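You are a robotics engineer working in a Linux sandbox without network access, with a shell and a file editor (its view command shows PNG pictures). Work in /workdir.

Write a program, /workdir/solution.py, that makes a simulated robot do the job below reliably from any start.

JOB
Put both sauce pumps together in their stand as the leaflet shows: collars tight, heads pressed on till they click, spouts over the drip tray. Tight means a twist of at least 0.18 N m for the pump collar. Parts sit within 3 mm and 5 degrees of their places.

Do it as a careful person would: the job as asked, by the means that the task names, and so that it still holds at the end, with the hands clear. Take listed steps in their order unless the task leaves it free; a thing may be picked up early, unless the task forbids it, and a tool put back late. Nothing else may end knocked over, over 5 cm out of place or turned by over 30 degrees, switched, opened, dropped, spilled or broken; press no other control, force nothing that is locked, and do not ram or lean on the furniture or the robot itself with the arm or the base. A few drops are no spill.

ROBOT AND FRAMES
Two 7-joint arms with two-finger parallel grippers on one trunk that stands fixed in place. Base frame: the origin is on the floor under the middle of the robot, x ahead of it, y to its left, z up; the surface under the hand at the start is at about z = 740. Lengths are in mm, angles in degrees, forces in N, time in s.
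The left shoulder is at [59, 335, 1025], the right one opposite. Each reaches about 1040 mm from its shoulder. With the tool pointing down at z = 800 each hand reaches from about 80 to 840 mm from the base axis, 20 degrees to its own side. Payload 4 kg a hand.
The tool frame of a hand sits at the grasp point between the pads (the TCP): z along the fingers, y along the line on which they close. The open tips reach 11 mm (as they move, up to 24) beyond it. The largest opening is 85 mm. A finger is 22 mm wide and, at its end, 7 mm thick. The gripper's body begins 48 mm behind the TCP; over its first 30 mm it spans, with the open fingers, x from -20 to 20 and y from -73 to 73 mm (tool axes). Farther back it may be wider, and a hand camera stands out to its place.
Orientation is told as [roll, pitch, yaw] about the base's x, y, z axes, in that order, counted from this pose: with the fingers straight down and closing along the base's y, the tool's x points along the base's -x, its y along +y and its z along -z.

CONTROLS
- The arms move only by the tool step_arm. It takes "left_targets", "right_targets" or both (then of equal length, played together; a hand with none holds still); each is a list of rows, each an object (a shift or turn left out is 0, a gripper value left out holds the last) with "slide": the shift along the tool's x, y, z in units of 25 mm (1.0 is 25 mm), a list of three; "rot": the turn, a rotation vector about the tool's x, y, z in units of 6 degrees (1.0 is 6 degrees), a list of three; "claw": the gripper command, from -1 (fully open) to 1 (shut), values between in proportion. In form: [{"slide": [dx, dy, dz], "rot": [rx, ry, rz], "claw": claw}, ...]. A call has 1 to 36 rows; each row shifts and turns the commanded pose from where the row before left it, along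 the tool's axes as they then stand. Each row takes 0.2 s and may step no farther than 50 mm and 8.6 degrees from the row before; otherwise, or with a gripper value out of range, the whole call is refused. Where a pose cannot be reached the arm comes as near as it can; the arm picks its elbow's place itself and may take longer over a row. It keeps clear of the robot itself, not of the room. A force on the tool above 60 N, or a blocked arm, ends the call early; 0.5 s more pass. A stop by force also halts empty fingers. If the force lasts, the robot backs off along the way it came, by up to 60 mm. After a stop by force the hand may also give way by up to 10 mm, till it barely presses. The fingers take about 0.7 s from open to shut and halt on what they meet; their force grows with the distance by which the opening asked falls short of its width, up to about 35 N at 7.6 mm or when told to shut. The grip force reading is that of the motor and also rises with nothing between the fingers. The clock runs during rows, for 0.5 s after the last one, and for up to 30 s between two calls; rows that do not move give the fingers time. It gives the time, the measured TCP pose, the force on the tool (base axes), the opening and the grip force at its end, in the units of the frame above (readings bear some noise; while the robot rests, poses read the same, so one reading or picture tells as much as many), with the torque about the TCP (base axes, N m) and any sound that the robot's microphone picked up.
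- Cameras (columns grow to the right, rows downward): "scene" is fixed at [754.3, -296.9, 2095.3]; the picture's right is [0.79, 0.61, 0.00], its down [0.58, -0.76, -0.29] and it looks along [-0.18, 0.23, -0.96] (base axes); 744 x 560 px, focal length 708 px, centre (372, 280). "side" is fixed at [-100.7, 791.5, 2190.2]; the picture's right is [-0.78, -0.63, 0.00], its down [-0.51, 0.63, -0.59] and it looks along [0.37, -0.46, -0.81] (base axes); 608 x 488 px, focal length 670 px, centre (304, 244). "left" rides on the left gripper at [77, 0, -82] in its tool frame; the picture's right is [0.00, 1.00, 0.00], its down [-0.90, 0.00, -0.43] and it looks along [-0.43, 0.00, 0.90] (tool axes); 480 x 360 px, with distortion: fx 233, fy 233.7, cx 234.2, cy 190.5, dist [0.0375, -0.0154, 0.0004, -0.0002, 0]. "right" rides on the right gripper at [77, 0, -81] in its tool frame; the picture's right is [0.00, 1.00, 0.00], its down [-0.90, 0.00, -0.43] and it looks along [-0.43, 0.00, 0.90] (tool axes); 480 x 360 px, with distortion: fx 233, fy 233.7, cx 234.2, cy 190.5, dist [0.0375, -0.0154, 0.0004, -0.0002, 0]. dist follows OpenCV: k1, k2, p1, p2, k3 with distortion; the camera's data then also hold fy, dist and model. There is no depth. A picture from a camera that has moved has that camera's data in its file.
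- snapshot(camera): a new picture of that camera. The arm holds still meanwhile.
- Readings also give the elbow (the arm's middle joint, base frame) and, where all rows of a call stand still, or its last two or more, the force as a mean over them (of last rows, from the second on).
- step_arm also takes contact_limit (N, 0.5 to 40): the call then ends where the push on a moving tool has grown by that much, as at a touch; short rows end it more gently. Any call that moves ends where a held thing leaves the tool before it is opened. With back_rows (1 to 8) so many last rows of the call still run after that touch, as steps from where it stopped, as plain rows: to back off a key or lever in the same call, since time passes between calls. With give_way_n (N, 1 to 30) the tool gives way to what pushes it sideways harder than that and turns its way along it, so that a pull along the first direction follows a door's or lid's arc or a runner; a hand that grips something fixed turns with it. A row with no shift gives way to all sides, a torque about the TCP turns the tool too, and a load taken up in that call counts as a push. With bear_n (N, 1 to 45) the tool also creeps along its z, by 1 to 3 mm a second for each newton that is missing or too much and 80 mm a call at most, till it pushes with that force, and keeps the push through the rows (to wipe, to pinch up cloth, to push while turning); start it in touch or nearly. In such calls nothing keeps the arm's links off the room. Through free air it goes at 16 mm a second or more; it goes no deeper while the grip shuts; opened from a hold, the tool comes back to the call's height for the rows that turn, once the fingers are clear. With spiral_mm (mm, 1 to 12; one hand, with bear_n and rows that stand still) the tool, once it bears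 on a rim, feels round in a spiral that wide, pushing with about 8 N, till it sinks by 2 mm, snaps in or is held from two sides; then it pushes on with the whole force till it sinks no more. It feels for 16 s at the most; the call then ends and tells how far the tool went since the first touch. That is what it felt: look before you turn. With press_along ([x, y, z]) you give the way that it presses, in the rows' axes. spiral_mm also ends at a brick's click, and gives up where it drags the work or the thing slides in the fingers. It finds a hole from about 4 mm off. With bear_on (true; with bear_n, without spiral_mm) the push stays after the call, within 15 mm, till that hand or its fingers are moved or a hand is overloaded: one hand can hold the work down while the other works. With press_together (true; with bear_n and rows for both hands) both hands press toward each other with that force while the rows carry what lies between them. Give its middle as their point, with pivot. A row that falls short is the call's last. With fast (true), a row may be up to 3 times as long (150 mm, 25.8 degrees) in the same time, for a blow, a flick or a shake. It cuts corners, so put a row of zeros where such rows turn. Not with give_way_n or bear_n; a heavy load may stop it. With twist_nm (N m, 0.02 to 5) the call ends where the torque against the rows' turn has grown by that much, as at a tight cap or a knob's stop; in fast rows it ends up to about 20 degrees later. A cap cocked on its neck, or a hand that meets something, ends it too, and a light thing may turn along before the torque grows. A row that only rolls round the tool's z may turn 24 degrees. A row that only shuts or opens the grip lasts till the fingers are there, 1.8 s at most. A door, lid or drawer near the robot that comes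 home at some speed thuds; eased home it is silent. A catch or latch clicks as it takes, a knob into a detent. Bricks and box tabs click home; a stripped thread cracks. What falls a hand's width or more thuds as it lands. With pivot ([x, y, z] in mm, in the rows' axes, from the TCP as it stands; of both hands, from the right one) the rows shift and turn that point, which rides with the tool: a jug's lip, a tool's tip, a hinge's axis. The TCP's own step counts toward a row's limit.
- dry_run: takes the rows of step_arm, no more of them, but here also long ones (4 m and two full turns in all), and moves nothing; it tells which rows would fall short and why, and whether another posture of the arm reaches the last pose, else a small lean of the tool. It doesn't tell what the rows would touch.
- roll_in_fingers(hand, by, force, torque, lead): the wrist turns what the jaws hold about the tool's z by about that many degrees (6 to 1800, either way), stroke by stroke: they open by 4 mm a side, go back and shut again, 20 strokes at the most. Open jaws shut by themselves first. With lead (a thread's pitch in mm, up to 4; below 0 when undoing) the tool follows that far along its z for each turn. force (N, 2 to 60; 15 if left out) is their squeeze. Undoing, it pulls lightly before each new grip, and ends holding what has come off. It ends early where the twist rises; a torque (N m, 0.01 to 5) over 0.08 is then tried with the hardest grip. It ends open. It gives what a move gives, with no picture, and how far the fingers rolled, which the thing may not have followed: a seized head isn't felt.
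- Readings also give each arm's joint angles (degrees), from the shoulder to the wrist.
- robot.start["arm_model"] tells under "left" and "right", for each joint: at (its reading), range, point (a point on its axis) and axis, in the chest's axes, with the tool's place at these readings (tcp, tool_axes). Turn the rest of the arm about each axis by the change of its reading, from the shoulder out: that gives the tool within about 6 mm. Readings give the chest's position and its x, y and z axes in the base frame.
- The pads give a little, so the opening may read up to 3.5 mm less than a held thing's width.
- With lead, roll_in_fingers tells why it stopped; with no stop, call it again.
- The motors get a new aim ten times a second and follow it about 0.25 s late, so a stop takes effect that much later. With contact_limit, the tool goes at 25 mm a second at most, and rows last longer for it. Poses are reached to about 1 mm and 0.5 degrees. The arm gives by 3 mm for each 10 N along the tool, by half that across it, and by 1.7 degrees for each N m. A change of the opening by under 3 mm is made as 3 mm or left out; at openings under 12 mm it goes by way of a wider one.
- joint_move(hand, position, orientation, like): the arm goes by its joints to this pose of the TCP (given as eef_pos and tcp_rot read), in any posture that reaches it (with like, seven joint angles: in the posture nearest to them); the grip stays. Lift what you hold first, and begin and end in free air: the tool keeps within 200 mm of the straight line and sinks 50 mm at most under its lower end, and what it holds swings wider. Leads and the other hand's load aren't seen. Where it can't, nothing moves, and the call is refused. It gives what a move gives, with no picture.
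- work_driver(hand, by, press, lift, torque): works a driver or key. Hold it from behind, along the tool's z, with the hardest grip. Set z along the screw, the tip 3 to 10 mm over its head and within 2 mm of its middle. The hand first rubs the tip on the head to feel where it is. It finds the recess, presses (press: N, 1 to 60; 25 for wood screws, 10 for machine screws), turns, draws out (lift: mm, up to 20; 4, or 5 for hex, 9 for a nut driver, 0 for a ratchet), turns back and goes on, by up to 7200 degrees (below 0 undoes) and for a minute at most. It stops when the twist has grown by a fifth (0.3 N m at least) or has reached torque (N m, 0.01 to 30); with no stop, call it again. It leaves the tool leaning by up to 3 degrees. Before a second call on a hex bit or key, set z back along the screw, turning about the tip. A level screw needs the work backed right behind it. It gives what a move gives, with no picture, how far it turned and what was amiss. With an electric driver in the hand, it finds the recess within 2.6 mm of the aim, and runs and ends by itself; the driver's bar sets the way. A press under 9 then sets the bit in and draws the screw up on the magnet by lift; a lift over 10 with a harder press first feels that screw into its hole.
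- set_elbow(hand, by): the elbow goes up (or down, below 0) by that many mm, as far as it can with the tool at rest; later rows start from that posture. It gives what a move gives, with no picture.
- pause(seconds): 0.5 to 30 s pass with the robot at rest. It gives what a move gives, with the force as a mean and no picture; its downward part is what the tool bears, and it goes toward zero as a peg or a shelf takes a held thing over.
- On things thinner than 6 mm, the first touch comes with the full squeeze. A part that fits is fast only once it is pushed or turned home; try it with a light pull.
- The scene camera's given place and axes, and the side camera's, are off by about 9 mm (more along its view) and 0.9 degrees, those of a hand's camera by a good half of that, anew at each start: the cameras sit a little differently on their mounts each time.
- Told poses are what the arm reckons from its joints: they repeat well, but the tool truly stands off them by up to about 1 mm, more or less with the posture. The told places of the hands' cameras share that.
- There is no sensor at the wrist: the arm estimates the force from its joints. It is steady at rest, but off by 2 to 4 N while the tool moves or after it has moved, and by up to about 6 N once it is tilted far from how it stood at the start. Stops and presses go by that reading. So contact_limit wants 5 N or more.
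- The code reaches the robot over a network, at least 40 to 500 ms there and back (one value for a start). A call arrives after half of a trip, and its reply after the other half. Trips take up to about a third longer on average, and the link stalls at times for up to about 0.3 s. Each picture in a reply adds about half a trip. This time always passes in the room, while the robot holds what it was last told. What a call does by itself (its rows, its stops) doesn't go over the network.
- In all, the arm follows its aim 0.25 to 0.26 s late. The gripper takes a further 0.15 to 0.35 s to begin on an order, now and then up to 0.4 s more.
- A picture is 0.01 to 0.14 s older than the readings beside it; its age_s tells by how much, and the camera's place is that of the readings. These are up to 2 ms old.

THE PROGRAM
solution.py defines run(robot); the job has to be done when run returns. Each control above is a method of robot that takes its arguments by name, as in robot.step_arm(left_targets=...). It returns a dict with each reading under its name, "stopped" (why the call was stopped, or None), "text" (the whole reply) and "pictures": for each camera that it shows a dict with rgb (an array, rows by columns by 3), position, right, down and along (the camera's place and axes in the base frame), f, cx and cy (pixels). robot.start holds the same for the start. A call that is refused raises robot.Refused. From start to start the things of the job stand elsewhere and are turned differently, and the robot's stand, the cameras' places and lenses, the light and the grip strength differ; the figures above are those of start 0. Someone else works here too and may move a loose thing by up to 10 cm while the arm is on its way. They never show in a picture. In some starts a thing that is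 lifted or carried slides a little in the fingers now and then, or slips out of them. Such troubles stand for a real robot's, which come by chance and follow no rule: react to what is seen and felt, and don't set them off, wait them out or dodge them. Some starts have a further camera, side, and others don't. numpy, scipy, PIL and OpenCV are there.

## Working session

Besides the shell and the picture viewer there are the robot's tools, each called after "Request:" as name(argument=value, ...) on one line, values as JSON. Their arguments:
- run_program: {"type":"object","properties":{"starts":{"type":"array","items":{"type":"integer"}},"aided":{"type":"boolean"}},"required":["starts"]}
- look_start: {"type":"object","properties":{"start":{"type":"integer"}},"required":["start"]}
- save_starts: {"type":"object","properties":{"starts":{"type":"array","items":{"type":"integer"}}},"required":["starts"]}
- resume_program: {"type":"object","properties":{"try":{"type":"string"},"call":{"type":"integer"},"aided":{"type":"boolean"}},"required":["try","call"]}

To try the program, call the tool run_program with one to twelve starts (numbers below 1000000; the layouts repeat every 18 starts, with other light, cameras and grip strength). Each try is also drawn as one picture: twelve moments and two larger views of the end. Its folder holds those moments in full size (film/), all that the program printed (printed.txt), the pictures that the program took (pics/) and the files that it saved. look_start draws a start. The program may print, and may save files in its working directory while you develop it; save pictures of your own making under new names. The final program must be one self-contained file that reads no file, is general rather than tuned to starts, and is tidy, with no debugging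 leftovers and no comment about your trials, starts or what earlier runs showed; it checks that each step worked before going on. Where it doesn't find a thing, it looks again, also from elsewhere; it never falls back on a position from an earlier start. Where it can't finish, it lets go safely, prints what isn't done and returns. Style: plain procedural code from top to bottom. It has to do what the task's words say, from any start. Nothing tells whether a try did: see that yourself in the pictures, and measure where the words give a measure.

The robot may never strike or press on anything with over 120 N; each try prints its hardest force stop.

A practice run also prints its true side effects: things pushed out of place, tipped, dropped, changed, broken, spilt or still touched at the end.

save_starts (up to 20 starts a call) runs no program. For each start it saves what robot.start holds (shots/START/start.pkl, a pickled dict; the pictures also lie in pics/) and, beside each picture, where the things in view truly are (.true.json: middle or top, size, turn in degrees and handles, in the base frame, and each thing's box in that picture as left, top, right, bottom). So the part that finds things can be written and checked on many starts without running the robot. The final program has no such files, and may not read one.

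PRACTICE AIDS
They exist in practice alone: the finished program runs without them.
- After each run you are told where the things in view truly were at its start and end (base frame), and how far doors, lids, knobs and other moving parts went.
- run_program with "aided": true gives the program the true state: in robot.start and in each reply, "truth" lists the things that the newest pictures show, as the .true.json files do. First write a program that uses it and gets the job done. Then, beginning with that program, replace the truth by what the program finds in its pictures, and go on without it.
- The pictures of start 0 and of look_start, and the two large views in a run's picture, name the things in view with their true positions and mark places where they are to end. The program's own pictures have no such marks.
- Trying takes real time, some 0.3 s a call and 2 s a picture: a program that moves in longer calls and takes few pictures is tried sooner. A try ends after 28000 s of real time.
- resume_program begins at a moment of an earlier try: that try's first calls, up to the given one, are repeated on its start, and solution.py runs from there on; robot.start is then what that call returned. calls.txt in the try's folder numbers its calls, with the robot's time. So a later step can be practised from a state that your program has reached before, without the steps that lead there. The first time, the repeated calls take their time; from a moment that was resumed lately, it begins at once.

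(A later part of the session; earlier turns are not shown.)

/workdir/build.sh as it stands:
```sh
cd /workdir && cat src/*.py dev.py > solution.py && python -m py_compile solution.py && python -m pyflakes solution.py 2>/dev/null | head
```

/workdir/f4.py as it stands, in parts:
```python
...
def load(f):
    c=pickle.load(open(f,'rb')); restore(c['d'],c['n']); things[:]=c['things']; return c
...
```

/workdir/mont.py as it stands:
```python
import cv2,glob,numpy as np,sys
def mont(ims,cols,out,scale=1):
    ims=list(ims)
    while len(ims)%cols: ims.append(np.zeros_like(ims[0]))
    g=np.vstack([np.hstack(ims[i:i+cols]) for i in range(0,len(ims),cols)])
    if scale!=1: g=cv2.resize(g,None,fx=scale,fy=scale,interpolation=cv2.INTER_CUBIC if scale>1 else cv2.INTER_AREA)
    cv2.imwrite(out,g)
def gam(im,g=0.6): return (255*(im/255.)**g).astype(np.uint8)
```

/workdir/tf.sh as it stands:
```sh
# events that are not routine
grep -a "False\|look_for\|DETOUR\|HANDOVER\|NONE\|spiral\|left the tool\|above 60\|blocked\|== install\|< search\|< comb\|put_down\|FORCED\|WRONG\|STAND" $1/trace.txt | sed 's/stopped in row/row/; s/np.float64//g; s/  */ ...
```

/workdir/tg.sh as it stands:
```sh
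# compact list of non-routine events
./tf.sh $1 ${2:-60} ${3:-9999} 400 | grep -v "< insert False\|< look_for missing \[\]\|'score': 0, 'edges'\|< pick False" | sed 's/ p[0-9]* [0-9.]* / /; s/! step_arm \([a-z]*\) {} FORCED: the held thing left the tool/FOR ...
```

Request:
run_program(starts=[295,296,297,298,299,300,301,302,303,304])

```text
start 295: the program ran to its end; ended at 881 s after 427 calls; force stops 0; side effects: none; picture: runs/040_start295/film.png
truly, at the start (base frame, mm): pump stand middle [462.0, -23.0, 762.0], turned -93.0 degrees; strawberry jar middle [574.0, 311.0, 789.0], turned -96.0 degrees; jar lid middle [569.0, 146.0, 762.0], turned 70.0 degrees; pump barrel middle [470.0, 276.0, 796.0], turned 163.0 degrees; valve ball middle [433.0, 387.0, 747.0], turned -127.0 degrees; pump plunger middle [288.0, 284.0, 801.0], turned 144.0 degrees; chocolate jar middle [555.0, -300.0, 789.0], turned -90.0 degrees; jar lid middle [568.0, -206.0, 762.0], turned 116.0 degrees; pump barrel middle [458.0, -283.0, 796.0], turned 160.0 degrees; valve ball middle [588.0, -361.0, 747.0], turned 73.0 degrees; pump plunger middle [428.0, -364.0, 791.0], turned -172.0 degrees; drip tray middle [286.0, -277.0, 759.0], turned -111.0 degrees; pump collar middle [413.0, 134.0, 760.0], turned 21.0 degrees; pump head middle [356.0, 271.0, 763.0], turned -1.0 degrees; pump collar middle [380.0, -180.0, 763.0], turned -90.0 degrees; pump head middle [380.0, -276.0, 763.0], turned 0.0 degrees
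truly, at the end (base frame, mm): pump stand middle [462.0, -23.0, 762.0], turned -93.0 degrees; strawberry jar middle [501.0, 23.0, 787.0], turned -93.0 degrees; jar lid middle [496.0, -73.0, 832.0], turned 86.0 degrees; pump barrel middle [500.0, 23.0, 806.0], turned 149.0 degrees; valve ball middle [500.0, 23.0, 770.0], turned -155.0 degrees; pump plunger middle [496.0, -74.0, 842.0], turned 10.0 degrees; chocolate jar middle [497.0, -73.0, 787.0], turned -94.0 degrees; jar lid middle [500.0, 23.0, 832.0], turned -93.0 degrees; pump barrel middle [496.0, -74.0, 806.0], turned -176.0 degrees; pump plunger middle [500.0, 22.0, 842.0], turned -130.0 degrees; drip tray middle [408.0, -21.0, 757.0], turned -93.0 degrees; pump collar middle [500.0, 23.0, 846.0], turned 65.0 degrees; pump head middle [460.0, -72.0, 895.0], turned -93.0 degrees; pump collar middle [496.0, -73.0, 846.0], turned -34.0 degrees; pump head middle [464.0, 24.0, 895.0], turned -92.0 degrees; pump parts board middle [423.0, 249.0, 759.0], turned -91.0 degrees
Both pumps are put together.

start 296: the program ran to its end; ended at 913 s after 464 calls; force stops 0; side effects: none; picture: runs/040_start296/film.png
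truly, at the start (base frame, mm): pump stand middle [472.0, -53.0, 762.0], turned -143.0 degrees; strawberry jar middle [555.0, 250.0, 789.0], turned -90.0 degrees; jar lid middle [555.0, 145.0, 762.0], turned -90.0 degrees; pump barrel middle [311.0, 178.0, 796.0], turned -7.0 degrees; valve ball middle [451.0, 338.0, 747.0], turned -82.0 degrees; pump plunger middle [481.0, 240.0, 801.0], turned -156.0 degrees; chocolate jar middle [592.0, -343.0, 789.0], turned 38.0 degrees; jar lid middle [555.0, -245.0, 762.0], turned -90.0 degrees; pump barrel middle [461.0, -416.0, 786.0], turned -24.0 degrees; valve ball middle [401.0, -291.0, 757.0], turned 180.0 degrees; pump plunger middle [421.0, -361.0, 801.0], turned 72.0 degrees; drip tray middle [301.0, -348.0, 759.0], turned 26.0 degrees; pump collar middle [417.0, 113.0, 763.0], turned 141.0 degrees; pump head middle [394.0, 227.0, 763.0], turned -61.0 degrees; pump collar middle [380.0, -230.0, 763.0], turned -90.0 degrees; pump head middle [577.0, -441.0, 753.0], turned 118.0 degrees
truly, at the end (base frame, mm): pump stand middle [472.0, -53.0, 762.0], turned -143.0 degrees; strawberry jar middle [533.0, -54.0, 787.0], turned -145.0 degrees; jar lid middle [457.0, -112.0, 832.0], turned 35.0 degrees; pump barrel middle [533.0, -55.0, 806.0], turned -18.0 degrees; valve ball middle [457.0, -111.0, 770.0], turned -158.0 degrees; pump plunger middle [533.0, -55.0, 842.0], turned 170.0 degrees; chocolate jar middle [456.0, -111.0, 787.0], turned 36.0 degrees; jar lid middle [533.0, -55.0, 832.0], turned -146.0 degrees; pump barrel middle [457.0, -111.0, 806.0], turned 12.0 degrees; valve ball middle [533.0, -55.0, 770.0], turned -165.0 degrees; pump plunger middle [457.0, -112.0, 842.0], turned 113.0 degrees; drip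 tray middle [439.0, -11.0, 757.0], turned 37.0 degrees; pump collar middle [533.0, -55.0, 846.0], turned 101.0 degrees; pump head middle [511.0, -26.0, 895.0], turned -143.0 degrees; pump collar middle [457.0, -112.0, 846.0], turned -158.0 degrees; pump head middle [435.0, -83.0, 895.0], turned -143.0 degrees
Both pumps are put together.

start 297: the program ran to its end; ended at 1678 s after 709 calls; force stops 0; side effects: none; picture: runs/040_start297/film.png
truly, at the start (base frame, mm): pump stand middle [545.0, -57.0, 762.0], turned -91.0 degrees; strawberry jar middle [683.0, 178.0, 784.0], turned 175.0 degrees; jar lid middle [594.0, 336.0, 754.0], turned -114.0 degrees; pump barrel middle [347.0, 230.0, 796.0], turned -150.0 degrees; valve ball middle [513.0, 91.0, 757.0], turned -69.0 degrees; pump plunger middle [586.0, 259.0, 801.0], turned 21.0 degrees; chocolate jar middle [576.0, -342.0, 789.0], turned 24.0 degrees; jar lid middle [598.0, -232.0, 762.0], turned -46.0 degrees; pump barrel middle [643.0, -430.0, 786.0], turned -109.0 degrees; valve ball middle [510.0, -207.0, 757.0], turned 71.0 degrees; pump plunger middle [450.0, -414.0, 791.0], turned -58.0 degrees; drip tray middle [332.0, -207.0, 759.0], turned -62.0 degrees; pump collar middle [507.0, 318.0, 759.0], turned -176.0 degrees; pump head middle [436.0, 291.0, 760.0], turned -169.0 degrees; pump collar middle [430.0, -230.0, 763.0], turned -90.0 degrees; pump head middle [430.0, -326.0, 763.0], turned 0.0 degrees
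truly, at the end (base frame, mm): pump stand middle [545.0, -57.0, 762.0], turned -91.0 degrees; strawberry jar middle [584.0, -10.0, 787.0], turned 88.0 degrees; jar lid middle [582.0, -106.0, 832.0], turned 86.0 degrees; pump barrel middle [582.0, -106.0, 806.0], turned 116.0 degrees; valve ball middle [584.0, -10.0, 770.0], turned -74.0 degrees; pump plunger middle [582.0, -106.0, 842.0], turned 15.0 degrees; chocolate jar middle [582.0, -106.0, 787.0], turned 87.0 degrees; jar lid middle [584.0, -10.0, 832.0], turned 87.0 degrees; pump barrel middle [584.0, -10.0, 806.0], turned -67.0 degrees; valve ball middle [582.0, -106.0, 770.0], turned 32.0 degrees; pump plunger middle [583.0, -10.0, 842.0], turned -18.0 degrees; drip tray middle [332.0, -207.0, 759.0], turned -62.0 degrees; pump collar middle [584.0, -10.0, 846.0], turned 48.0 degrees; pump head middle [547.0, -9.0, 895.0], turned -92.0 degrees; pump collar middle [582.0, -106.0, 846.0], turned -120.0 degrees; pump head middle [511.0, -82.0, 759.0], turned -81.0 degrees
Stopped: a head is nowhere to be seen. Not in place: head of the chocolate pump, drip tray.

start 298: the program ran to its end; ended at 892 s after 427 calls; force stops 0; side effects: none; picture: runs/040_start298/film.png
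truly, at the start (base frame, mm): pump stand middle [493.0, -4.0, 762.0], turned 180.0 degrees; strawberry jar middle [636.0, 297.0, 785.0], turned -176.0 degrees; jar lid middle [522.0, 148.0, 762.0], turned 141.0 degrees; pump barrel middle [544.0, 305.0, 796.0], turned 16.0 degrees; valve ball middle [394.0, 166.0, 757.0], turned 21.0 degrees; pump plunger middle [283.0, 232.0, 801.0], turned 123.0 degrees; chocolate jar middle [605.0, -319.0, 789.0], turned -58.0 degrees; jar lid middle [532.0, -215.0, 762.0], turned -99.0 degrees; pump barrel middle [613.0, -199.0, 796.0], turned 36.0 degrees; valve ball middle [456.0, -202.0, 757.0], turned -166.0 degrees; pump plunger middle [531.0, -393.0, 791.0], turned 107.0 degrees; drip tray middle [266.0, -313.0, 756.0], turned 108.0 degrees; pump collar middle [342.0, 168.0, 763.0], turned 169.0 degrees; pump head middle [309.0, 298.0, 760.0], turned -106.0 degrees; pump collar middle [510.0, -300.0, 763.0], turned -150.0 degrees; pump head middle [408.0, -307.0, 760.0], turned 5.0 degrees
truly, at the end (base frame, mm): pump stand middle [493.0, -4.0, 762.0], turned 180.0 degrees; strawberry jar middle [541.0, -41.0, 787.0], turned 178.0 degrees; jar lid middle [541.0, -41.0, 832.0], turned 178.0 degrees; pump barrel middle [445.0, -41.0, 806.0], turned -33.0 degrees; valve ball middle [445.0, -41.0, 770.0], turned 94.0 degrees; pump plunger middle [445.0, -41.0, 842.0], turned 29.0 degrees; chocolate jar middle [445.0, -41.0, 787.0], turned -2.0 degrees; jar lid middle [445.0, -41.0, 832.0], turned 177.0 degrees; pump barrel middle [541.0, -41.0, 806.0], turned 48.0 degrees; valve ball middle [541.0, -41.0, 770.0], turned -80.0 degrees; pump plunger middle [541.0, -41.0, 842.0], turned 134.0 degrees; drip tray middle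 [492.0, 50.0, 757.0], turned 180.0 degrees; pump collar middle [445.0, -41.0, 846.0], turned 136.0 degrees; pump head middle [445.0, -5.0, 895.0], turned -180.0 degrees; pump collar middle [541.0, -41.0, 846.0], turned -63.0 degrees; pump head middle [541.0, -5.0, 895.0], turned 180.0 degrees
Both pumps are put together.

start 299: the program ran to its end; ended at 809 s after 418 calls; force stops 0; side effects: none; picture: runs/040_start299/film.png
truly, at the start (base frame, mm): pump stand middle [412.0, 2.0, 762.0], turned -33.0 degrees; strawberry jar middle [545.0, 267.0, 789.0], turned 85.0 degrees; jar lid middle [586.0, 186.0, 762.0], turned 86.0 degrees; pump barrel middle [301.0, 218.0, 796.0], turned 143.0 degrees; valve ball middle [354.0, 195.0, 757.0], turned -138.0 degrees; pump plunger middle [381.0, 303.0, 801.0], turned -89.0 degrees; chocolate jar middle [555.0, -300.0, 789.0], turned -90.0 degrees; jar lid middle [530.0, -201.0, 762.0], turned 20.0 degrees; pump barrel middle [455.0, -310.0, 796.0], turned -90.0 degrees; valve ball middle [475.0, -271.0, 757.0], turned -107.0 degrees; pump plunger middle [456.0, -385.0, 791.0], turned 102.0 degrees; drip tray middle [284.0, -307.0, 759.0], turned -118.0 degrees; pump collar middle [457.0, 401.0, 753.0], turned -170.0 degrees; pump head middle [282.0, 296.0, 760.0], turned -90.0 degrees; pump collar middle [395.0, -212.0, 763.0], turned 127.0 degrees; pump head middle [601.0, -412.0, 753.0], turned -38.0 degrees
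truly, at the end (base frame, mm): pump stand middle [412.0, 2.0, 762.0], turned -33.0 degrees; strawberry jar middle [392.0, 59.0, 787.0], turned -34.0 degrees; jar lid middle [473.0, 8.0, 832.0], turned 145.0 degrees; pump barrel middle [392.0, 59.0, 806.0], turned 143.0 degrees; valve ball middle [392.0, 59.0, 770.0], turned 137.0 degrees; pump plunger middle [392.0, 58.0, 842.0], turned -119.0 degrees; chocolate jar middle [473.0, 8.0, 787.0], turned -34.0 degrees; jar lid middle [392.0, 59.0, 832.0], turned -35.0 degrees; pump barrel middle [473.0, 8.0, 806.0], turned -49.0 degrees; valve ball middle [473.0, 8.0, 770.0], turned -7.0 degrees; pump plunger middle [474.0, 8.0, 842.0], turned 148.0 degrees; drip tray middle [382.0, -43.0, 757.0], turned -33.0 degrees; pump collar middle [473.0, 8.0, 846.0], turned 148.0 degrees; pump head middle [373.0, 28.0, 895.0], turned -32.0 degrees; pump collar middle [392.0, 59.0, 846.0], turned 134.0 degrees; pump head middle [455.0, -23.0, 895.0], turned -32.0 degrees
Both pumps are put together.

start 300: the program ran to its end; ended at 1011 s after 477 calls; force stops 0; side effects: none; picture: runs/040_start300/film.png
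truly, at the start (base frame, mm): pump stand middle [359.0, 2.0, 762.0], turned -121.0 degrees; strawberry jar middle [524.0, 286.0, 789.0], turned 176.0 degrees; jar lid middle [558.0, 369.0, 758.0], turned 90.0 degrees; pump barrel middle [368.0, 215.0, 796.0], turned -179.0 degrees; valve ball middle [559.0, 81.0, 747.0], turned 15.0 degrees; pump plunger middle [443.0, 218.0, 801.0], turned 43.0 degrees; chocolate jar middle [541.0, -321.0, 789.0], turned -64.0 degrees; jar lid middle [568.0, -187.0, 762.0], turned 56.0 degrees; pump barrel middle [416.0, -390.0, 786.0], turned 87.0 degrees; valve ball middle [424.0, -340.0, 757.0], turned -148.0 degrees; pump plunger middle [465.0, -216.0, 801.0], turned 5.0 degrees; drip tray middle [310.0, -245.0, 759.0], turned -90.0 degrees; pump collar middle [512.0, 200.0, 763.0], turned 159.0 degrees; pump head middle [308.0, 286.0, 763.0], turned 15.0 degrees; pump collar middle [380.0, -180.0, 763.0], turned -90.0 degrees; pump head middle [380.0, -276.0, 763.0], turned 0.0 degrees
truly, at the end (base frame, mm): pump stand middle [359.0, 2.0, 762.0], turned -121.0 degrees; strawberry jar middle [416.0, 24.0, 787.0], turned -122.0 degrees; jar lid middle [367.0, -60.0, 832.0], turned -122.0 degrees; pump barrel middle [367.0, -60.0, 806.0], turned 143.0 degrees; valve ball middle [368.0, -60.0, 770.0], turned 22.0 degrees; pump plunger middle [367.0, -59.0, 842.0], turned -2.0 degrees; chocolate jar middle [367.0, -59.0, 787.0], turned -122.0 degrees; jar lid middle [416.0, 24.0, 832.0], turned 57.0 degrees; pump barrel middle [416.0, 24.0, 806.0], turned 147.0 degrees; pump plunger middle [416.0, 24.0, 842.0], turned 32.0 degrees; drip tray middle [313.0, 29.0, 757.0], turned 59.0 degrees; pump collar middle [416.0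, 24.0, 846.0], turned 146.0 degrees; pump head middle [336.0, -41.0, 895.0], turned -121.0 degrees; pump collar middle [367.0, -60.0, 846.0], turned -105.0 degrees; pump head middle [385.0, 43.0, 895.0], turned -121.0 degrees; pump parts board middle [440.0, 245.0, 759.0], turned -90.0 degrees
Both pumps are put together.

start 301: the program ran to its end; ended at 935 s after 471 calls; force stops 0; side effects: none; picture: runs/040_start301/film.png
truly, at the start (base frame, mm): pump stand middle [511.0, -38.0, 762.0], turned -180.0 degrees; strawberry jar middle [436.0, 213.0, 789.0], turned 86.0 degrees; jar lid middle [503.0, 333.0, 758.0], turned 150.0 degrees; pump barrel middle [348.0, 238.0, 796.0], turned -91.0 degrees; valve ball middle [635.0, 86.0, 747.0], turned 62.0 degrees; pump plunger middle [544.0, 222.0, 801.0], turned -94.0 degrees; chocolate jar middle [651.0, -414.0, 785.0], turned -99.0 degrees; jar lid middle [594.0, -235.0, 762.0], turned -90.0 degrees; pump barrel middle [520.0, -328.0, 796.0], turned -128.0 degrees; valve ball middle [665.0, -326.0, 747.0], turned -82.0 degrees; pump plunger middle [484.0, -252.0, 801.0], turned 96.0 degrees; drip tray middle [377.0, -348.0, 759.0], turned 33.0 degrees; pump collar middle [438.0, 78.0, 760.0], turned 175.0 degrees; pump head middle [320.0, 160.0, 760.0], turned -51.0 degrees; pump collar middle [419.0, -220.0, 763.0], turned -90.0 degrees; pump head middle [536.0, -430.0, 753.0], turned 93.0 degrees
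truly, at the end (base frame, mm): pump stand middle [511.0, -38.0, 762.0], turned -180.0 degrees; strawberry jar middle [560.0, -75.0, 787.0], turned -1.0 degrees; jar lid middle [560.0, -75.0, 832.0], turned 178.0 degrees; pump barrel middle [464.0, -76.0, 806.0], turned -115.0 degrees; pump plunger middle [464.0, -76.0, 842.0], turned -123.0 degrees; chocolate jar middle [464.0, -75.0, 787.0], turned -180.0 degrees; jar lid middle [463.0, -76.0, 832.0], turned -180.0 degrees; pump barrel middle [560.0, -75.0, 806.0], turned -99.0 degrees; pump plunger middle [560.0, -75.0, 842.0], turned 109.0 degrees; drip tray middle [510.0, 15.0, 757.0], turned 0.0 degrees; pump collar middle [463.0, -76.0, 846.0], turned 161.0 degrees; pump head middle [464.0, -40.0, 895.0], turned -180.0 degrees; pump collar middle [560.0, -75.0, 846.0], turned -89.0 degrees; pump head middle [560.0, -39.0, 895.0], turned -180.0 degrees; pump parts board middle [479.0, -285.0, 759.0], turned -90.0 degrees; pump parts board middle [495.0, 195.0, 759.0], turned -88.0 degrees
Both pumps are put together.

start 302: the program ran to its end; ended at 855 s after 443 calls; force stops 0; side effects: none; picture: runs/040_start302/film.png
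truly, at the start (base frame, mm): pump stand middle [622.0, -3.0, 762.0], turned 105.0 degrees; strawberry jar middle [687.0, 322.0, 789.0], turned -150.0 degrees; jar lid middle [516.0, 166.0, 762.0], turned 5.0 degrees; pump barrel middle [555.0, 310.0, 796.0], turned -90.0 degrees; valve ball middle [579.0, 382.0, 747.0], turned 21.0 degrees; pump plunger middle [533.0, 253.0, 801.0], turned -166.0 degrees; chocolate jar middle [685.0, -382.0, 779.0], turned -92.0 degrees; jar lid middle [630.0, -282.0, 762.0], turned -170.0 degrees; pump barrel middle [752.0, -310.0, 753.0], turned 94.0 degrees; valve ball middle [519.0, -334.0, 757.0], turned 100.0 degrees; pump plunger middle [538.0, -234.0, 801.0], turned -125.0 degrees; drip tray middle [385.0, -198.0, 759.0], turned -100.0 degrees; pump collar middle [430.0, 347.0, 763.0], turned -9.0 degrees; pump head middle [395.0, 236.0, 763.0], turned 145.0 degrees; pump collar middle [480.0, -180.0, 763.0], turned -90.0 degrees; pump head middle [532.0, -394.0, 753.0], turned 99.0 degrees
truly, at the end (base frame, mm): pump stand middle [622.0, -3.0, 762.0], turned 105.0 degrees; strawberry jar middle [599.0, -59.0, 787.0], turned -76.0 degrees; jar lid middle [574.0, 34.0, 832.0], turned -77.0 degrees; pump barrel middle [599.0, -58.0, 806.0], turned -72.0 degrees; valve ball middle [574.0, 34.0, 770.0], turned -33.0 degrees; pump plunger middle [573.0, 34.0, 842.0], turned 176.0 degrees; chocolate jar middle [574.0, 34.0, 787.0], turned -76.0 degrees; jar lid middle [599.0, -58.0, 832.0], turned -76.0 degrees; pump barrel middle [574.0, 34.0, 806.0], turned -176.0 degrees; valve ball middle [599.0, -58.0, 770.0], turned 124.0 degrees; pump plunger middle [599.0, -58.0, 842.0], turned -105.0 degrees; drip tray middle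 [673.0, 12.0, 757.0], turned -74.0 degrees; pump collar middle [574.0, 34.0, 846.0], turned -23.0 degrees; pump head middle [608.0, 44.0, 895.0], turned 105.0 degrees; pump collar middle [599.0, -58.0, 846.0], turned -92.0 degrees; pump head middle [634.0, -48.0, 895.0], turned 105.0 degrees
Both pumps are put together.

start 303: the program ran to its end; ended at 907 s after 400 calls; force stops 0; side effects: none; picture: runs/040_start303/film.png
truly, at the start (base frame, mm): pump stand middle [500.0, -1.0, 762.0], turned -79.0 degrees; strawberry jar middle [555.0, 300.0, 789.0], turned -90.0 degrees; jar lid middle [503.0, 407.0, 752.0], turned -160.0 degrees; pump barrel middle [455.0, 310.0, 796.0], turned -90.0 degrees; valve ball middle [586.0, 349.0, 757.0], turned -7.0 degrees; pump plunger middle [408.0, 328.0, 801.0], turned -1.0 degrees; chocolate jar middle [550.0, -380.0, 785.0], turned 43.0 degrees; jar lid middle [589.0, -215.0, 762.0], turned 174.0 degrees; pump barrel middle [441.0, -386.0, 786.0], turned 100.0 degrees; valve ball middle [529.0, -215.0, 757.0], turned -100.0 degrees; pump plunger middle [497.0, -264.0, 801.0], turned 3.0 degrees; drip tray middle [310.0, -245.0, 759.0], turned -90.0 degrees; pump collar middle [556.0, 155.0, 763.0], turned 29.0 degrees; pump head middle [358.0, 255.0, 763.0], turned 86.0 degrees; pump collar middle [380.0, -180.0, 763.0], turned -90.0 degrees; pump head middle [380.0, -276.0, 763.0], turned 0.0 degrees
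truly, at the end (base frame, mm): pump stand middle [500.0, -1.0, 762.0], turned -79.0 degrees; strawberry jar middle [528.0, 53.0, 787.0], turned -80.0 degrees; jar lid middle [546.0, -41.0, 832.0], turned 99.0 degrees; pump barrel middle [546.0, -41.0, 806.0], turned -126.0 degrees; valve ball middle [528.0, 53.0, 770.0], turned 69.0 degrees; pump plunger middle [546.0, -41.0, 842.0], turned -31.0 degrees; chocolate jar middle [546.0, -41.0, 787.0], turned 100.0 degrees; jar lid middle [528.0, 53.0, 832.0], turned -81.0 degrees; pump barrel middle [528.0, 53.0, 806.0], turned 152.0 degrees; valve ball middle [546.0, -41.0, 770.0], turned -83.0 degrees; pump plunger middle [528.0, 53.0, 842.0], turned 25.0 degrees; drip tray middle [448.0, -12.0, 757.0], turned 101.0 degrees; pump collar middle [546.0, -41.0, 846.0], turned 58.0 degrees; pump head middle [493.0, 46.0, 895.0], turned -79.0 degrees; pump collar middle [528.0, 53.0, 846.0], turned -111.0 degrees; pump head middle [511.0, -48.0, 895.0], turned -79.0 degrees
Both pumps are put together.

start 304: the program ran to its end; ended at 1018 s after 442 calls; force stops 0; side effects: none; picture: runs/040_start304/film.png
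truly, at the start (base frame, mm): pump stand middle [502.0, -62.0, 762.0], turned -93.0 degrees; strawberry jar middle [608.0, 265.0, 786.0], turned -96.0 degrees; jar lid middle [512.0, 109.0, 762.0], turned -65.0 degrees; pump barrel middle [457.0, 199.0, 796.0], turned 48.0 degrees; valve ball middle [380.0, 102.0, 757.0], turned -26.0 degrees; pump plunger middle [315.0, 211.0, 801.0], turned -114.0 degrees; chocolate jar middle [590.0, -443.0, 784.0], turned -158.0 degrees; jar lid middle [584.0, -292.0, 762.0], turned 4.0 degrees; pump barrel middle [393.0, -322.0, 796.0], turned 175.0 degrees; valve ball middle [513.0, -352.0, 757.0], turned 179.0 degrees; pump plunger middle [366.0, -372.0, 801.0], turned 163.0 degrees; drip tray middle [284.0, -199.0, 759.0], turned -116.0 degrees; pump collar middle [517.0, 335.0, 753.0], turned -160.0 degrees; pump head middle [366.0, 214.0, 763.0], turned 179.0 degrees; pump collar middle [390.0, -270.0, 763.0], turned -97.0 degrees; pump head middle [430.0, -449.0, 753.0], turned -99.0 degrees
truly, at the end (base frame, mm): pump stand middle [502.0, -62.0, 762.0], turned -93.0 degrees; strawberry jar middle [542.0, -16.0, 787.0], turned -93.0 degrees; jar lid middle [542.0, -16.0, 832.0], turned -94.0 degrees; pump barrel middle [542.0, -16.0, 806.0], turned 26.0 degrees; valve ball middle [542.0, -16.0, 770.0], turned -103.0 degrees; pump plunger middle [539.0, -111.0, 842.0], turned -72.0 degrees; chocolate jar middle [538.0, -111.0, 787.0], turned 86.0 degrees; jar lid middle [538.0, -111.0, 832.0], turned -94.0 degrees; pump barrel middle [538.0, -111.0, 806.0], turned -161.0 degrees; valve ball middle [538.0, -111.0, 770.0], turned 21.0 degrees; pump plunger middle [543.0, -16.0, 842.0], turned -166.0 degrees;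 drip tray middle [448.0, -59.0, 757.0], turned -93.0 degrees; pump collar middle [542.0, -16.0, 846.0], turned 155.0 degrees; pump head middle [507.0, -14.0, 895.0], turned -93.0 degrees; pump collar middle [538.0, -111.0, 846.0], turned -100.0 degrees; pump head middle [503.0, -110.0, 895.0], turned -92.0 degrees
Both pumps are put together.
```

View /workdir/runs/040_start297/film.png

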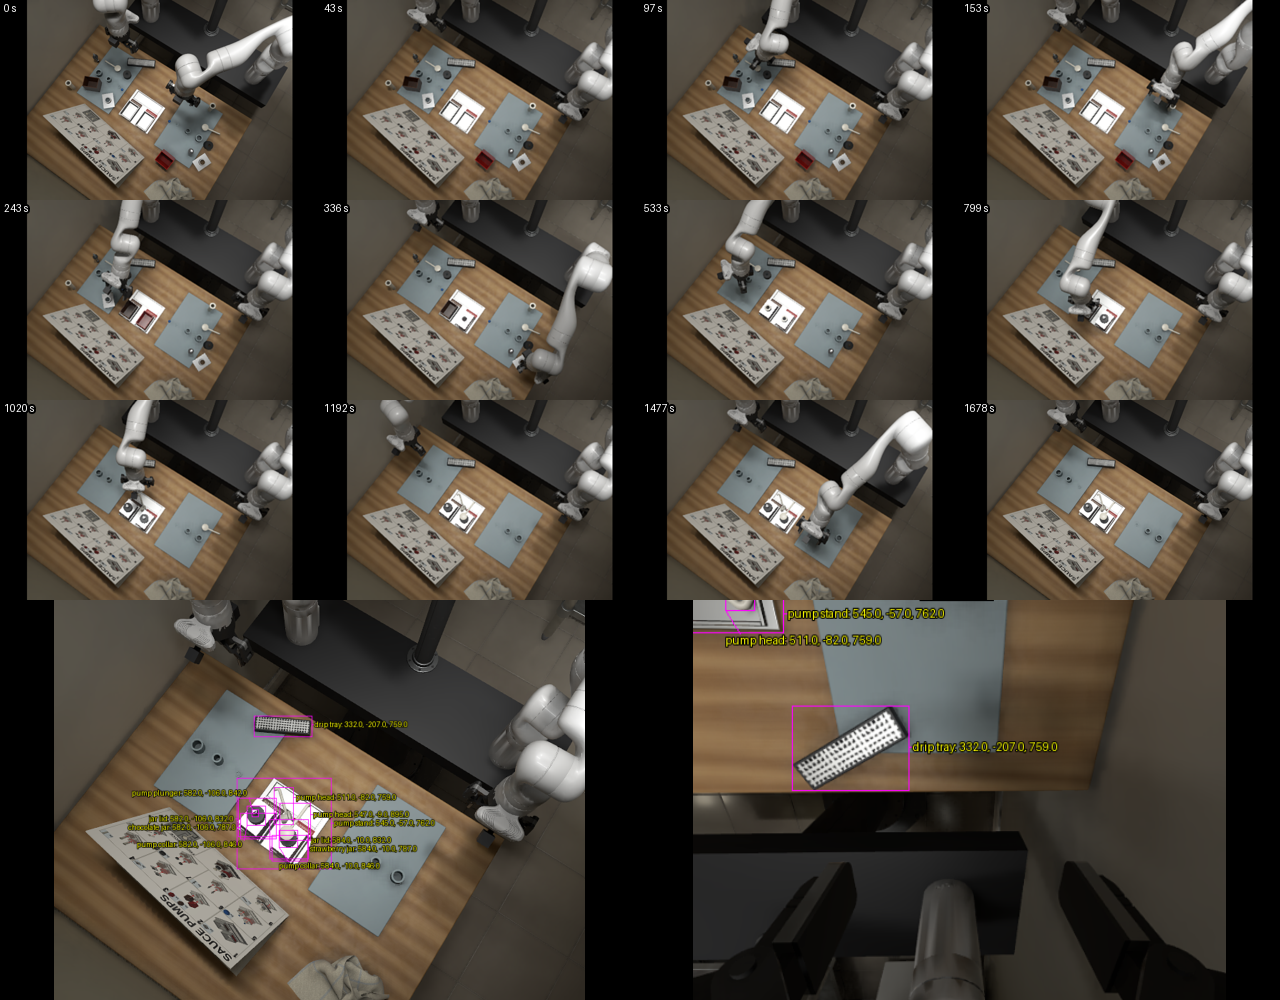

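```bash
cd /workdir && ls runs/040_start297; head -5 runs/040_start297/calls.txt | cut -c1-250; grep -n -i "left the tool\|thud" runs/040_start29*/calls.txt runs/040_start30*/calls.txt | cut -c1-250
```

```text
calls.txt
film
film.png
pics
printed.txt
solution.py
1 1.8 s set_elbow
2 5.6 s step_arm
3 9.2 s step_arm
4 16.9 s step_arm
5 17.2 s snapshot
```

```bash
cd /workdir && ls runs/040_start297/pics/*.png | wc -l; ls runs/040_start297/pics/*.png | tail -125 | xargs -n1 basename | tr '\n' ' '; cat runs/040_start297/pics/$(ls runs/040_start297/pics | grep json | tail -1); awk '$2>960 && $2<1200' runs/040_start297/calls.txt | tr '\n' ';'
```

```text
227
377_left.png 382_left.png 384_left.png 389_left.png 392_left.png 398_left.png 407_left.png 412_right.png 414_right.png 419_right.png 422_right.png 429_right.png 439_right.png 444_right.png 446_right.png 455_right.png 457_right.png 460_right.png 464_right.png 466_right.png 469_right.png 471_right.png 475_left.png 477_left.png 479_left.png 481_left.png 483_left.png 486_left.png 488_left.png 493_right.png 495_right.png 497_right.png 501_right.png 504_right.png 507_right.png 512_left.png 514_left.png 519_left.png 522_left.png 530_left.png 535_left.png 538_left.png 540_left.png 542_left.png 545_left.png 547_left.png 549_left.png 551_left.png 556_right.png 559_right.png 562_right.png 565_right.png 567_right.png 569_right.png 573_right.png 575_right.png 577_right.png 579_right.png 582_right.png 585_right.png 588_right.png 593_right.png 595_right.png 597_right.png 601_left.png 603_left.png 605_left.png 611_right.png 613_right.png 615_right.png 619_left.png 621_left.png 623_left.png 625_left.png 627_left.png 629_left.png 631_left.png 637_right.png 639_right.png 642_right.png 645_right.png 647_right.png 649_right.png 653_right.png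 655_right.png 657_right.png 659_right.png 662_right.png 664_right.png 668_right.png 672_left.png 674_left.png 676_left.png 680_right.png 683_right.png 686_right.png 690_left.png 693_left.png 695_left.png 698_left.png 701_left.png 703_left.png 705_left.png 710_right.png 712_right.png 715_right.png 718_right.png 720_right.png 722_right.png 726_right.png 728_right.png 731_right.png 733_right.png 737_right.png 739_right.png 742_right.png 746_left.png 748_left.png 750_left.png 754_right.png 756_right.png 759_right.png 765_right.png 767_right.png 769_right.png {"position": [649.2, -434.8, 1032.2], "right": [-0.9698, 0.244, -0.0035], "down": [0.2189, 0.8763, 0.4293], "along": [0.1078, 0.4155, -0.9032], "f": 233.0, "cx": 234.2, "cy": 190.5, "fy": 233.7, "dist": [0.0375, -0.0154, 0.0004, -0.0002, 0], "model": "radial", "age_s": 0.042}434 964.4 s step_arm;435 964.6 s snapshot;436 967.1 s step_arm;437 967.5 s snapshot;438 981.5 s step_arm;439 982.7 s step_arm;440 987.0 s step_arm;441 990.1 s step_arm;442 990.4 s snapshot;443 995.1 s step_arm;444 995.4 s snapshot;445 1000.1 s step_arm;446 1000.4 s snapshot;447 1005.9 s step_arm;448 1010.3 s step_arm;449 1014.6 s step_arm;450 1014.9 s snapshot;451 1019.6 s step_arm;452 1019.9 s snapshot;453 1024.6 s step_arm;454 1026.1 s set_elbow;455 1026.4 s snapshot;456 1040.6 s step_arm;457 1040.9 s dry_run;458 1042.6 s step_arm;459 1045.6 s step_arm;460 1045.9 s snapshot;461 1047.6 s step_arm;462 1047.9 s snapshot;463 1050.7 s step_arm;464 1052.8 s step_arm;465 1054.1 s step_arm;466 1059.7 s step_arm;467 1060.0 s snapshot;468 1061.7 s step_arm;469 1062.9 s step_arm;470 1063.1 s snapshot;471 1065.3 s step_arm;472 1067.6 s step_arm;473 1069.6 s step_arm;474 1070.9 s step_arm;475 1072.7 s step_arm;476 1074.2 s step_arm;477 1074.5 s snapshot;478 1077.2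 s step_arm;479 1079.6 s step_arm;480 1081.8 s step_arm;481 1082.9 s step_arm;482 1083.1 s snapshot;483 1086.0 s step_arm;484 1088.4 s step_arm;485 1088.6 s snapshot;486 1091.1 s step_arm;487 1091.3 s snapshot;488 1094.0 s step_arm;489 1094.3 s snapshot;490 1099.4 s step_arm;491 1101.4 s set_elbow;492 1101.7 s snapshot;493 1104.2 s step_arm;494 1104.6 s snapshot;495 1109.2 s step_arm;496 1109.4 s snapshot;497 1111.9 s step_arm;498 1112.2 s snapshot;499 1119.0 s step_arm;500 1120.1 s step_arm;501 1123.3 s step_arm;502 1126.0 s step_arm;503 1126.3 s snapshot;504 1131.0 s step_arm;505 1131.3 s snapshot;506 1136.0 s step_arm;507 1138.0 s set_elbow;508 1138.3 s snapshot;509 1148.1 s step_arm;510 1152.6 s step_arm;511 1152.8 s snapshot;512 1155.3 s step_arm;513 1155.6 s snapshot;514 1158.3 s step_arm;515 1158.5 s snapshot;516 1161.7 s step_arm;517 1164.6 s step_arm;518 1166.1 s set_elbow;519 1166.4 s snapshot;520 1168.8 s step_arm;521 1169.1 s snapshot;522 1173.7 s step_arm;523 1173.9 s snapshot;524 1176.4 s step_arm;525 1176.6 s snapshot;526 1181.2 s step_arm;527 1187.4 s step_arm;528 1187.6 s snapshot;529 1192.3 s step_arm;530 1192.6 s snapshot;531 1197.4 s step_arm;532 1198.9 s set_elbow;533 1199.2 s snapshot;
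```

```bash
cd /workdir && cat > f53.py <<'EOF'
import cv2,glob,json,numpy as np,sys,os
from mont import *
d=sys.argv[1]; p=np.array(eval(sys.argv[2]),float); names=sys.argv[3:]
ims=[]
for n in names:
    f=glob.glob(f'runs/{d}/pics/{n}_*.png')[0]; c=json.load(open(f[:-4]+'.json')); im=gam(cv2.imread(f),0.9)
    q=np.array([c['right'],c['down'],c['along']])@(p-c['position']); u=q[:2]/q[2]*c['f']+[c['cx'],c['cy']]
    im=cv2.resize(im,None,fx=2,fy=2,interpolation=cv2.INTER_CUBIC); im=cv2.getRectSubPix(im,(400,330),tuple(float(x) for x in u*2))
    cv2.putText(im,n,(5,20),0,0.7,(0,0,255),2); ims.append(im)
mont(ims,4,'v/a.png')
EOF
rm -f v/a.png; python f53.py 040_start297 "(511,-82,759)" 444 446 455 457 475 493 495 497 501 504 507 535 565 567 569 593
```

```text
(no output)
```

View /workdir/v/a.png

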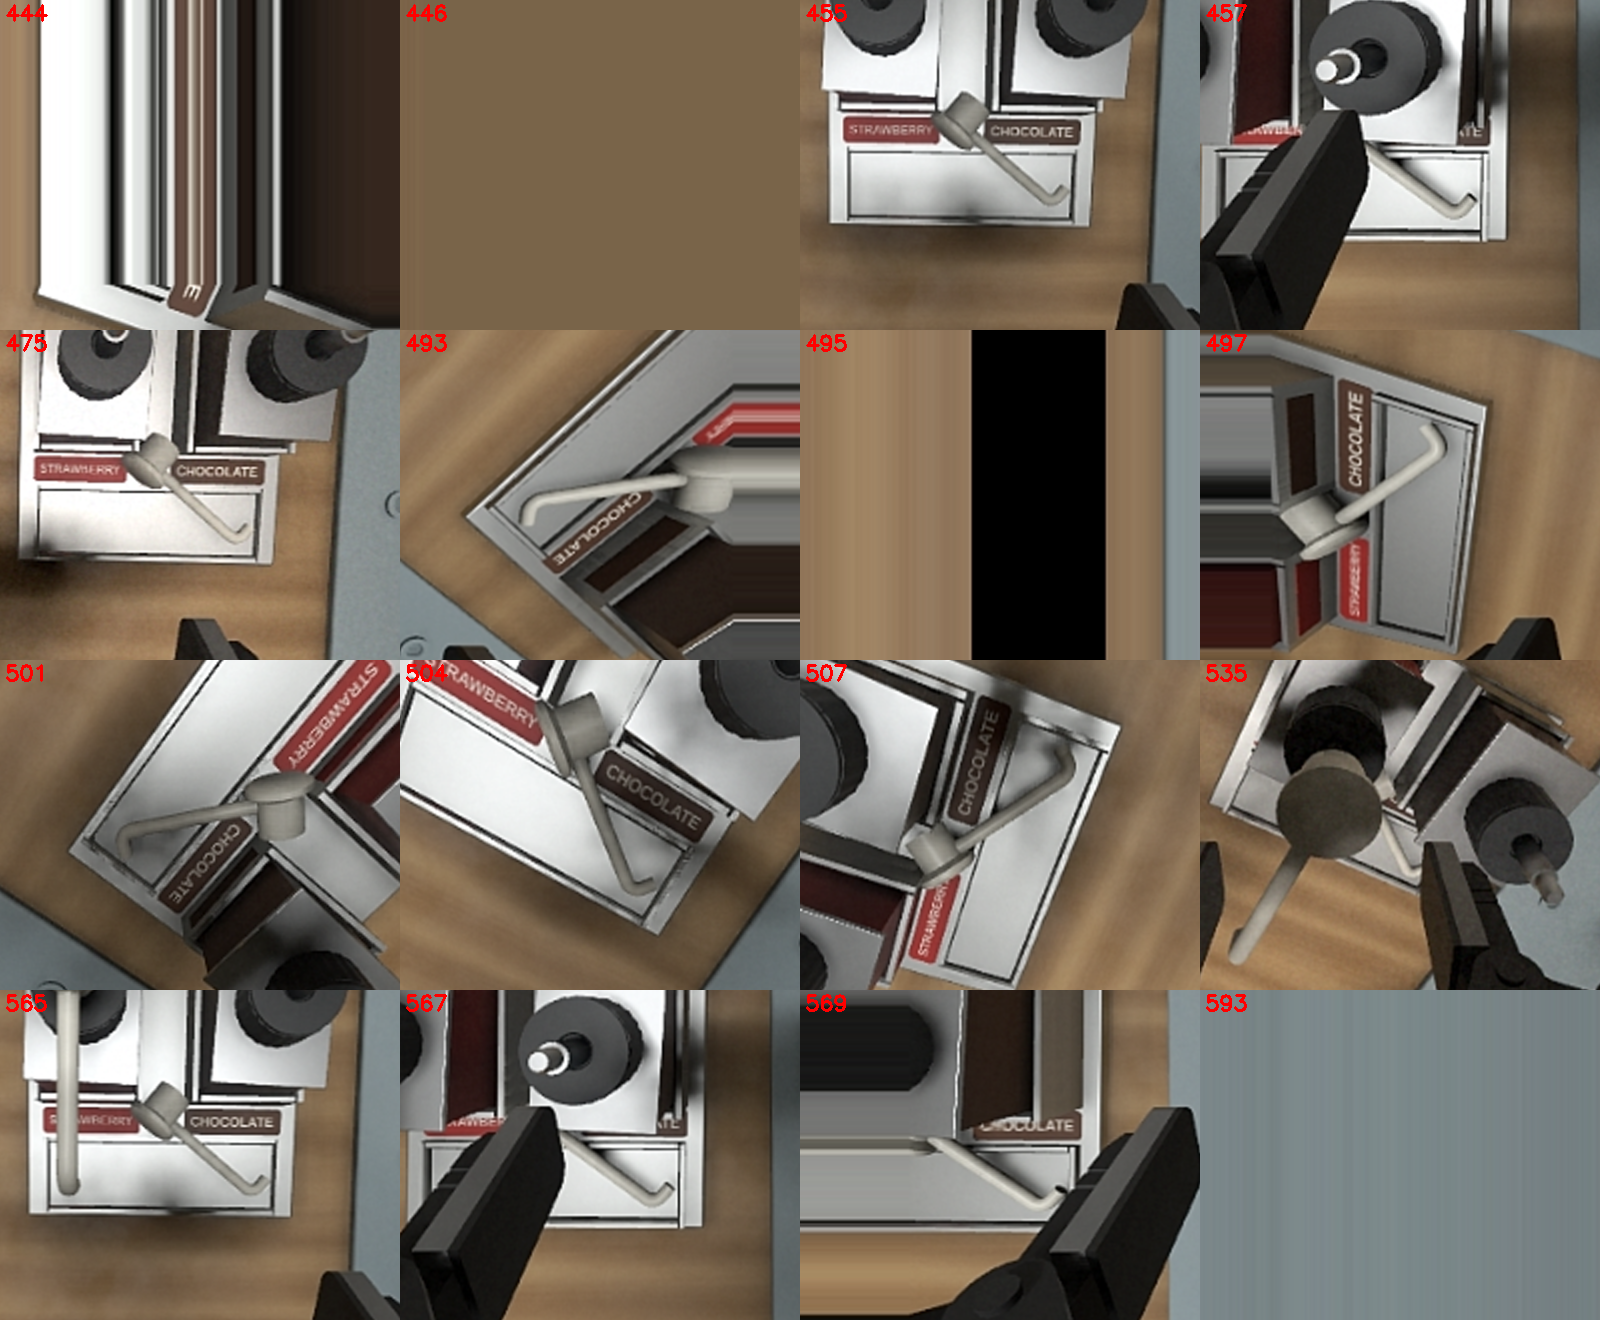

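```bash
cd /workdir && cp solution.py /tmp/clean_040.py && ./build.sh
```

```text
(no output)
```

Request:
run_program(starts=[297], aided=true)

```text
start 297: the program ran to its end; ended at 1095 s after 493 calls; force stops 0; side effects: none; picture: runs/041_start297/film.png
truly, at the start (base frame, mm): pump stand middle [545.0, -57.0, 762.0], turned -91.0 degrees; strawberry jar middle [683.0, 178.0, 784.0], turned 175.0 degrees; jar lid middle [594.0, 336.0, 754.0], turned -114.0 degrees; pump barrel middle [347.0, 230.0, 796.0], turned -150.0 degrees; valve ball middle [513.0, 91.0, 757.0], turned -69.0 degrees; pump plunger middle [586.0, 259.0, 801.0], turned 21.0 degrees; chocolate jar middle [576.0, -342.0, 789.0], turned 24.0 degrees; jar lid middle [598.0, -232.0, 762.0], turned -46.0 degrees; pump barrel middle [643.0, -430.0, 786.0], turned -109.0 degrees; valve ball middle [510.0, -207.0, 757.0], turned 71.0 degrees; pump plunger middle [450.0, -414.0, 791.0], turned -58.0 degrees; drip tray middle [332.0, -207.0, 759.0], turned -62.0 degrees; pump collar middle [507.0, 318.0, 759.0], turned -176.0 degrees; pump head middle [436.0, 291.0, 760.0], turned -169.0 degrees; pump collar middle [430.0, -230.0, 763.0], turned -90.0 degrees; pump head middle [430.0, -326.0, 763.0], turned 0.0 degrees
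truly, at the end (base frame, mm): pump stand middle [545.0, -57.0, 762.0], turned -91.0 degrees; strawberry jar middle [584.0, -9.0, 787.0], turned 88.0 degrees; jar lid middle [583.0, -106.0, 832.0], turned 87.0 degrees; pump barrel middle [583.0, -107.0, 806.0], turned -54.0 degrees; valve ball middle [584.0, -8.0, 770.0], turned -80.0 degrees; pump plunger middle [583.0, -107.0, 842.0], turned 17.0 degrees; chocolate jar middle [582.0, -106.0, 787.0], turned 88.0 degrees; jar lid middle [584.0, -9.0, 832.0], turned 88.0 degrees; pump barrel middle [584.0, -8.0, 806.0], turned -67.0 degrees; valve ball middle [583.0, -107.0, 770.0], turned -5.0 degrees; pump plunger middle [584.0, -8.0, 842.0], turned -16.0 degrees; drip tray middle [491.0, -57.0, 757.0], turned 89.0 degrees; pump collar middle [584.0, -9.0, 846.0], turned 47.0 degrees; pump head middle [547.0, -106.0, 895.0], turned -91.0 degrees; pump collar middle [583.0, -106.0, 846.0], turned -119.0 degrees; pump head middle [548.0, -7.0, 895.0], turned -91.0 degrees
Both pumps are put together.
 str:48 cho:35 lid:30 lid:37 bar:35 bar:155 bal:43 bal:33 plu:28 plu:103 col:120 col:106 hea:53 hea:68 tra:37 | real 697 cpu 89 calls 494
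```

```bash
cd /workdir && cp /tmp/clean_040.py solution.py; ./tg.sh runs/041_start297 100 | cut -c1-190 | head -90
```

```text
 161 == install barrel
 172 ! step_arm left {} row 8 (left hand): the held thing left the tool; the commanded pose is now the ['heard: thud'] [405, 
 174 put_down None
 190 search barrel [428 127 763] yaw 48 tilt 86 sc 0.85 | err [0 1 0] tyaw -131 ttilt 87
 199 comb barrel [421 132 763] yaw 47 tilt 86 sc 0.63 | err [-6 6 0] tyaw -131 ttilt 87 edges 624 at [433 122 763]
 223 ! step_arm right spiral
 289 == install plunger
 299 ! step_arm left {} row 3 (left hand): the held thing left the tool; the commanded pose is now the [] [584, 261, 877]
 301 put_down None
 317 search plunger [586 259 801. ] yaw -0 tilt 0 sc 0.82 | err [-0 0 -0. ] tyaw 20 ttilt 0 
 325 comb plunger [586 259 801. ] yaw 0 tilt 0 sc 0.84 | err [-0 0 -0. ] tyaw 20 ttilt 0 edges 453 at [586 259 802. ]
```

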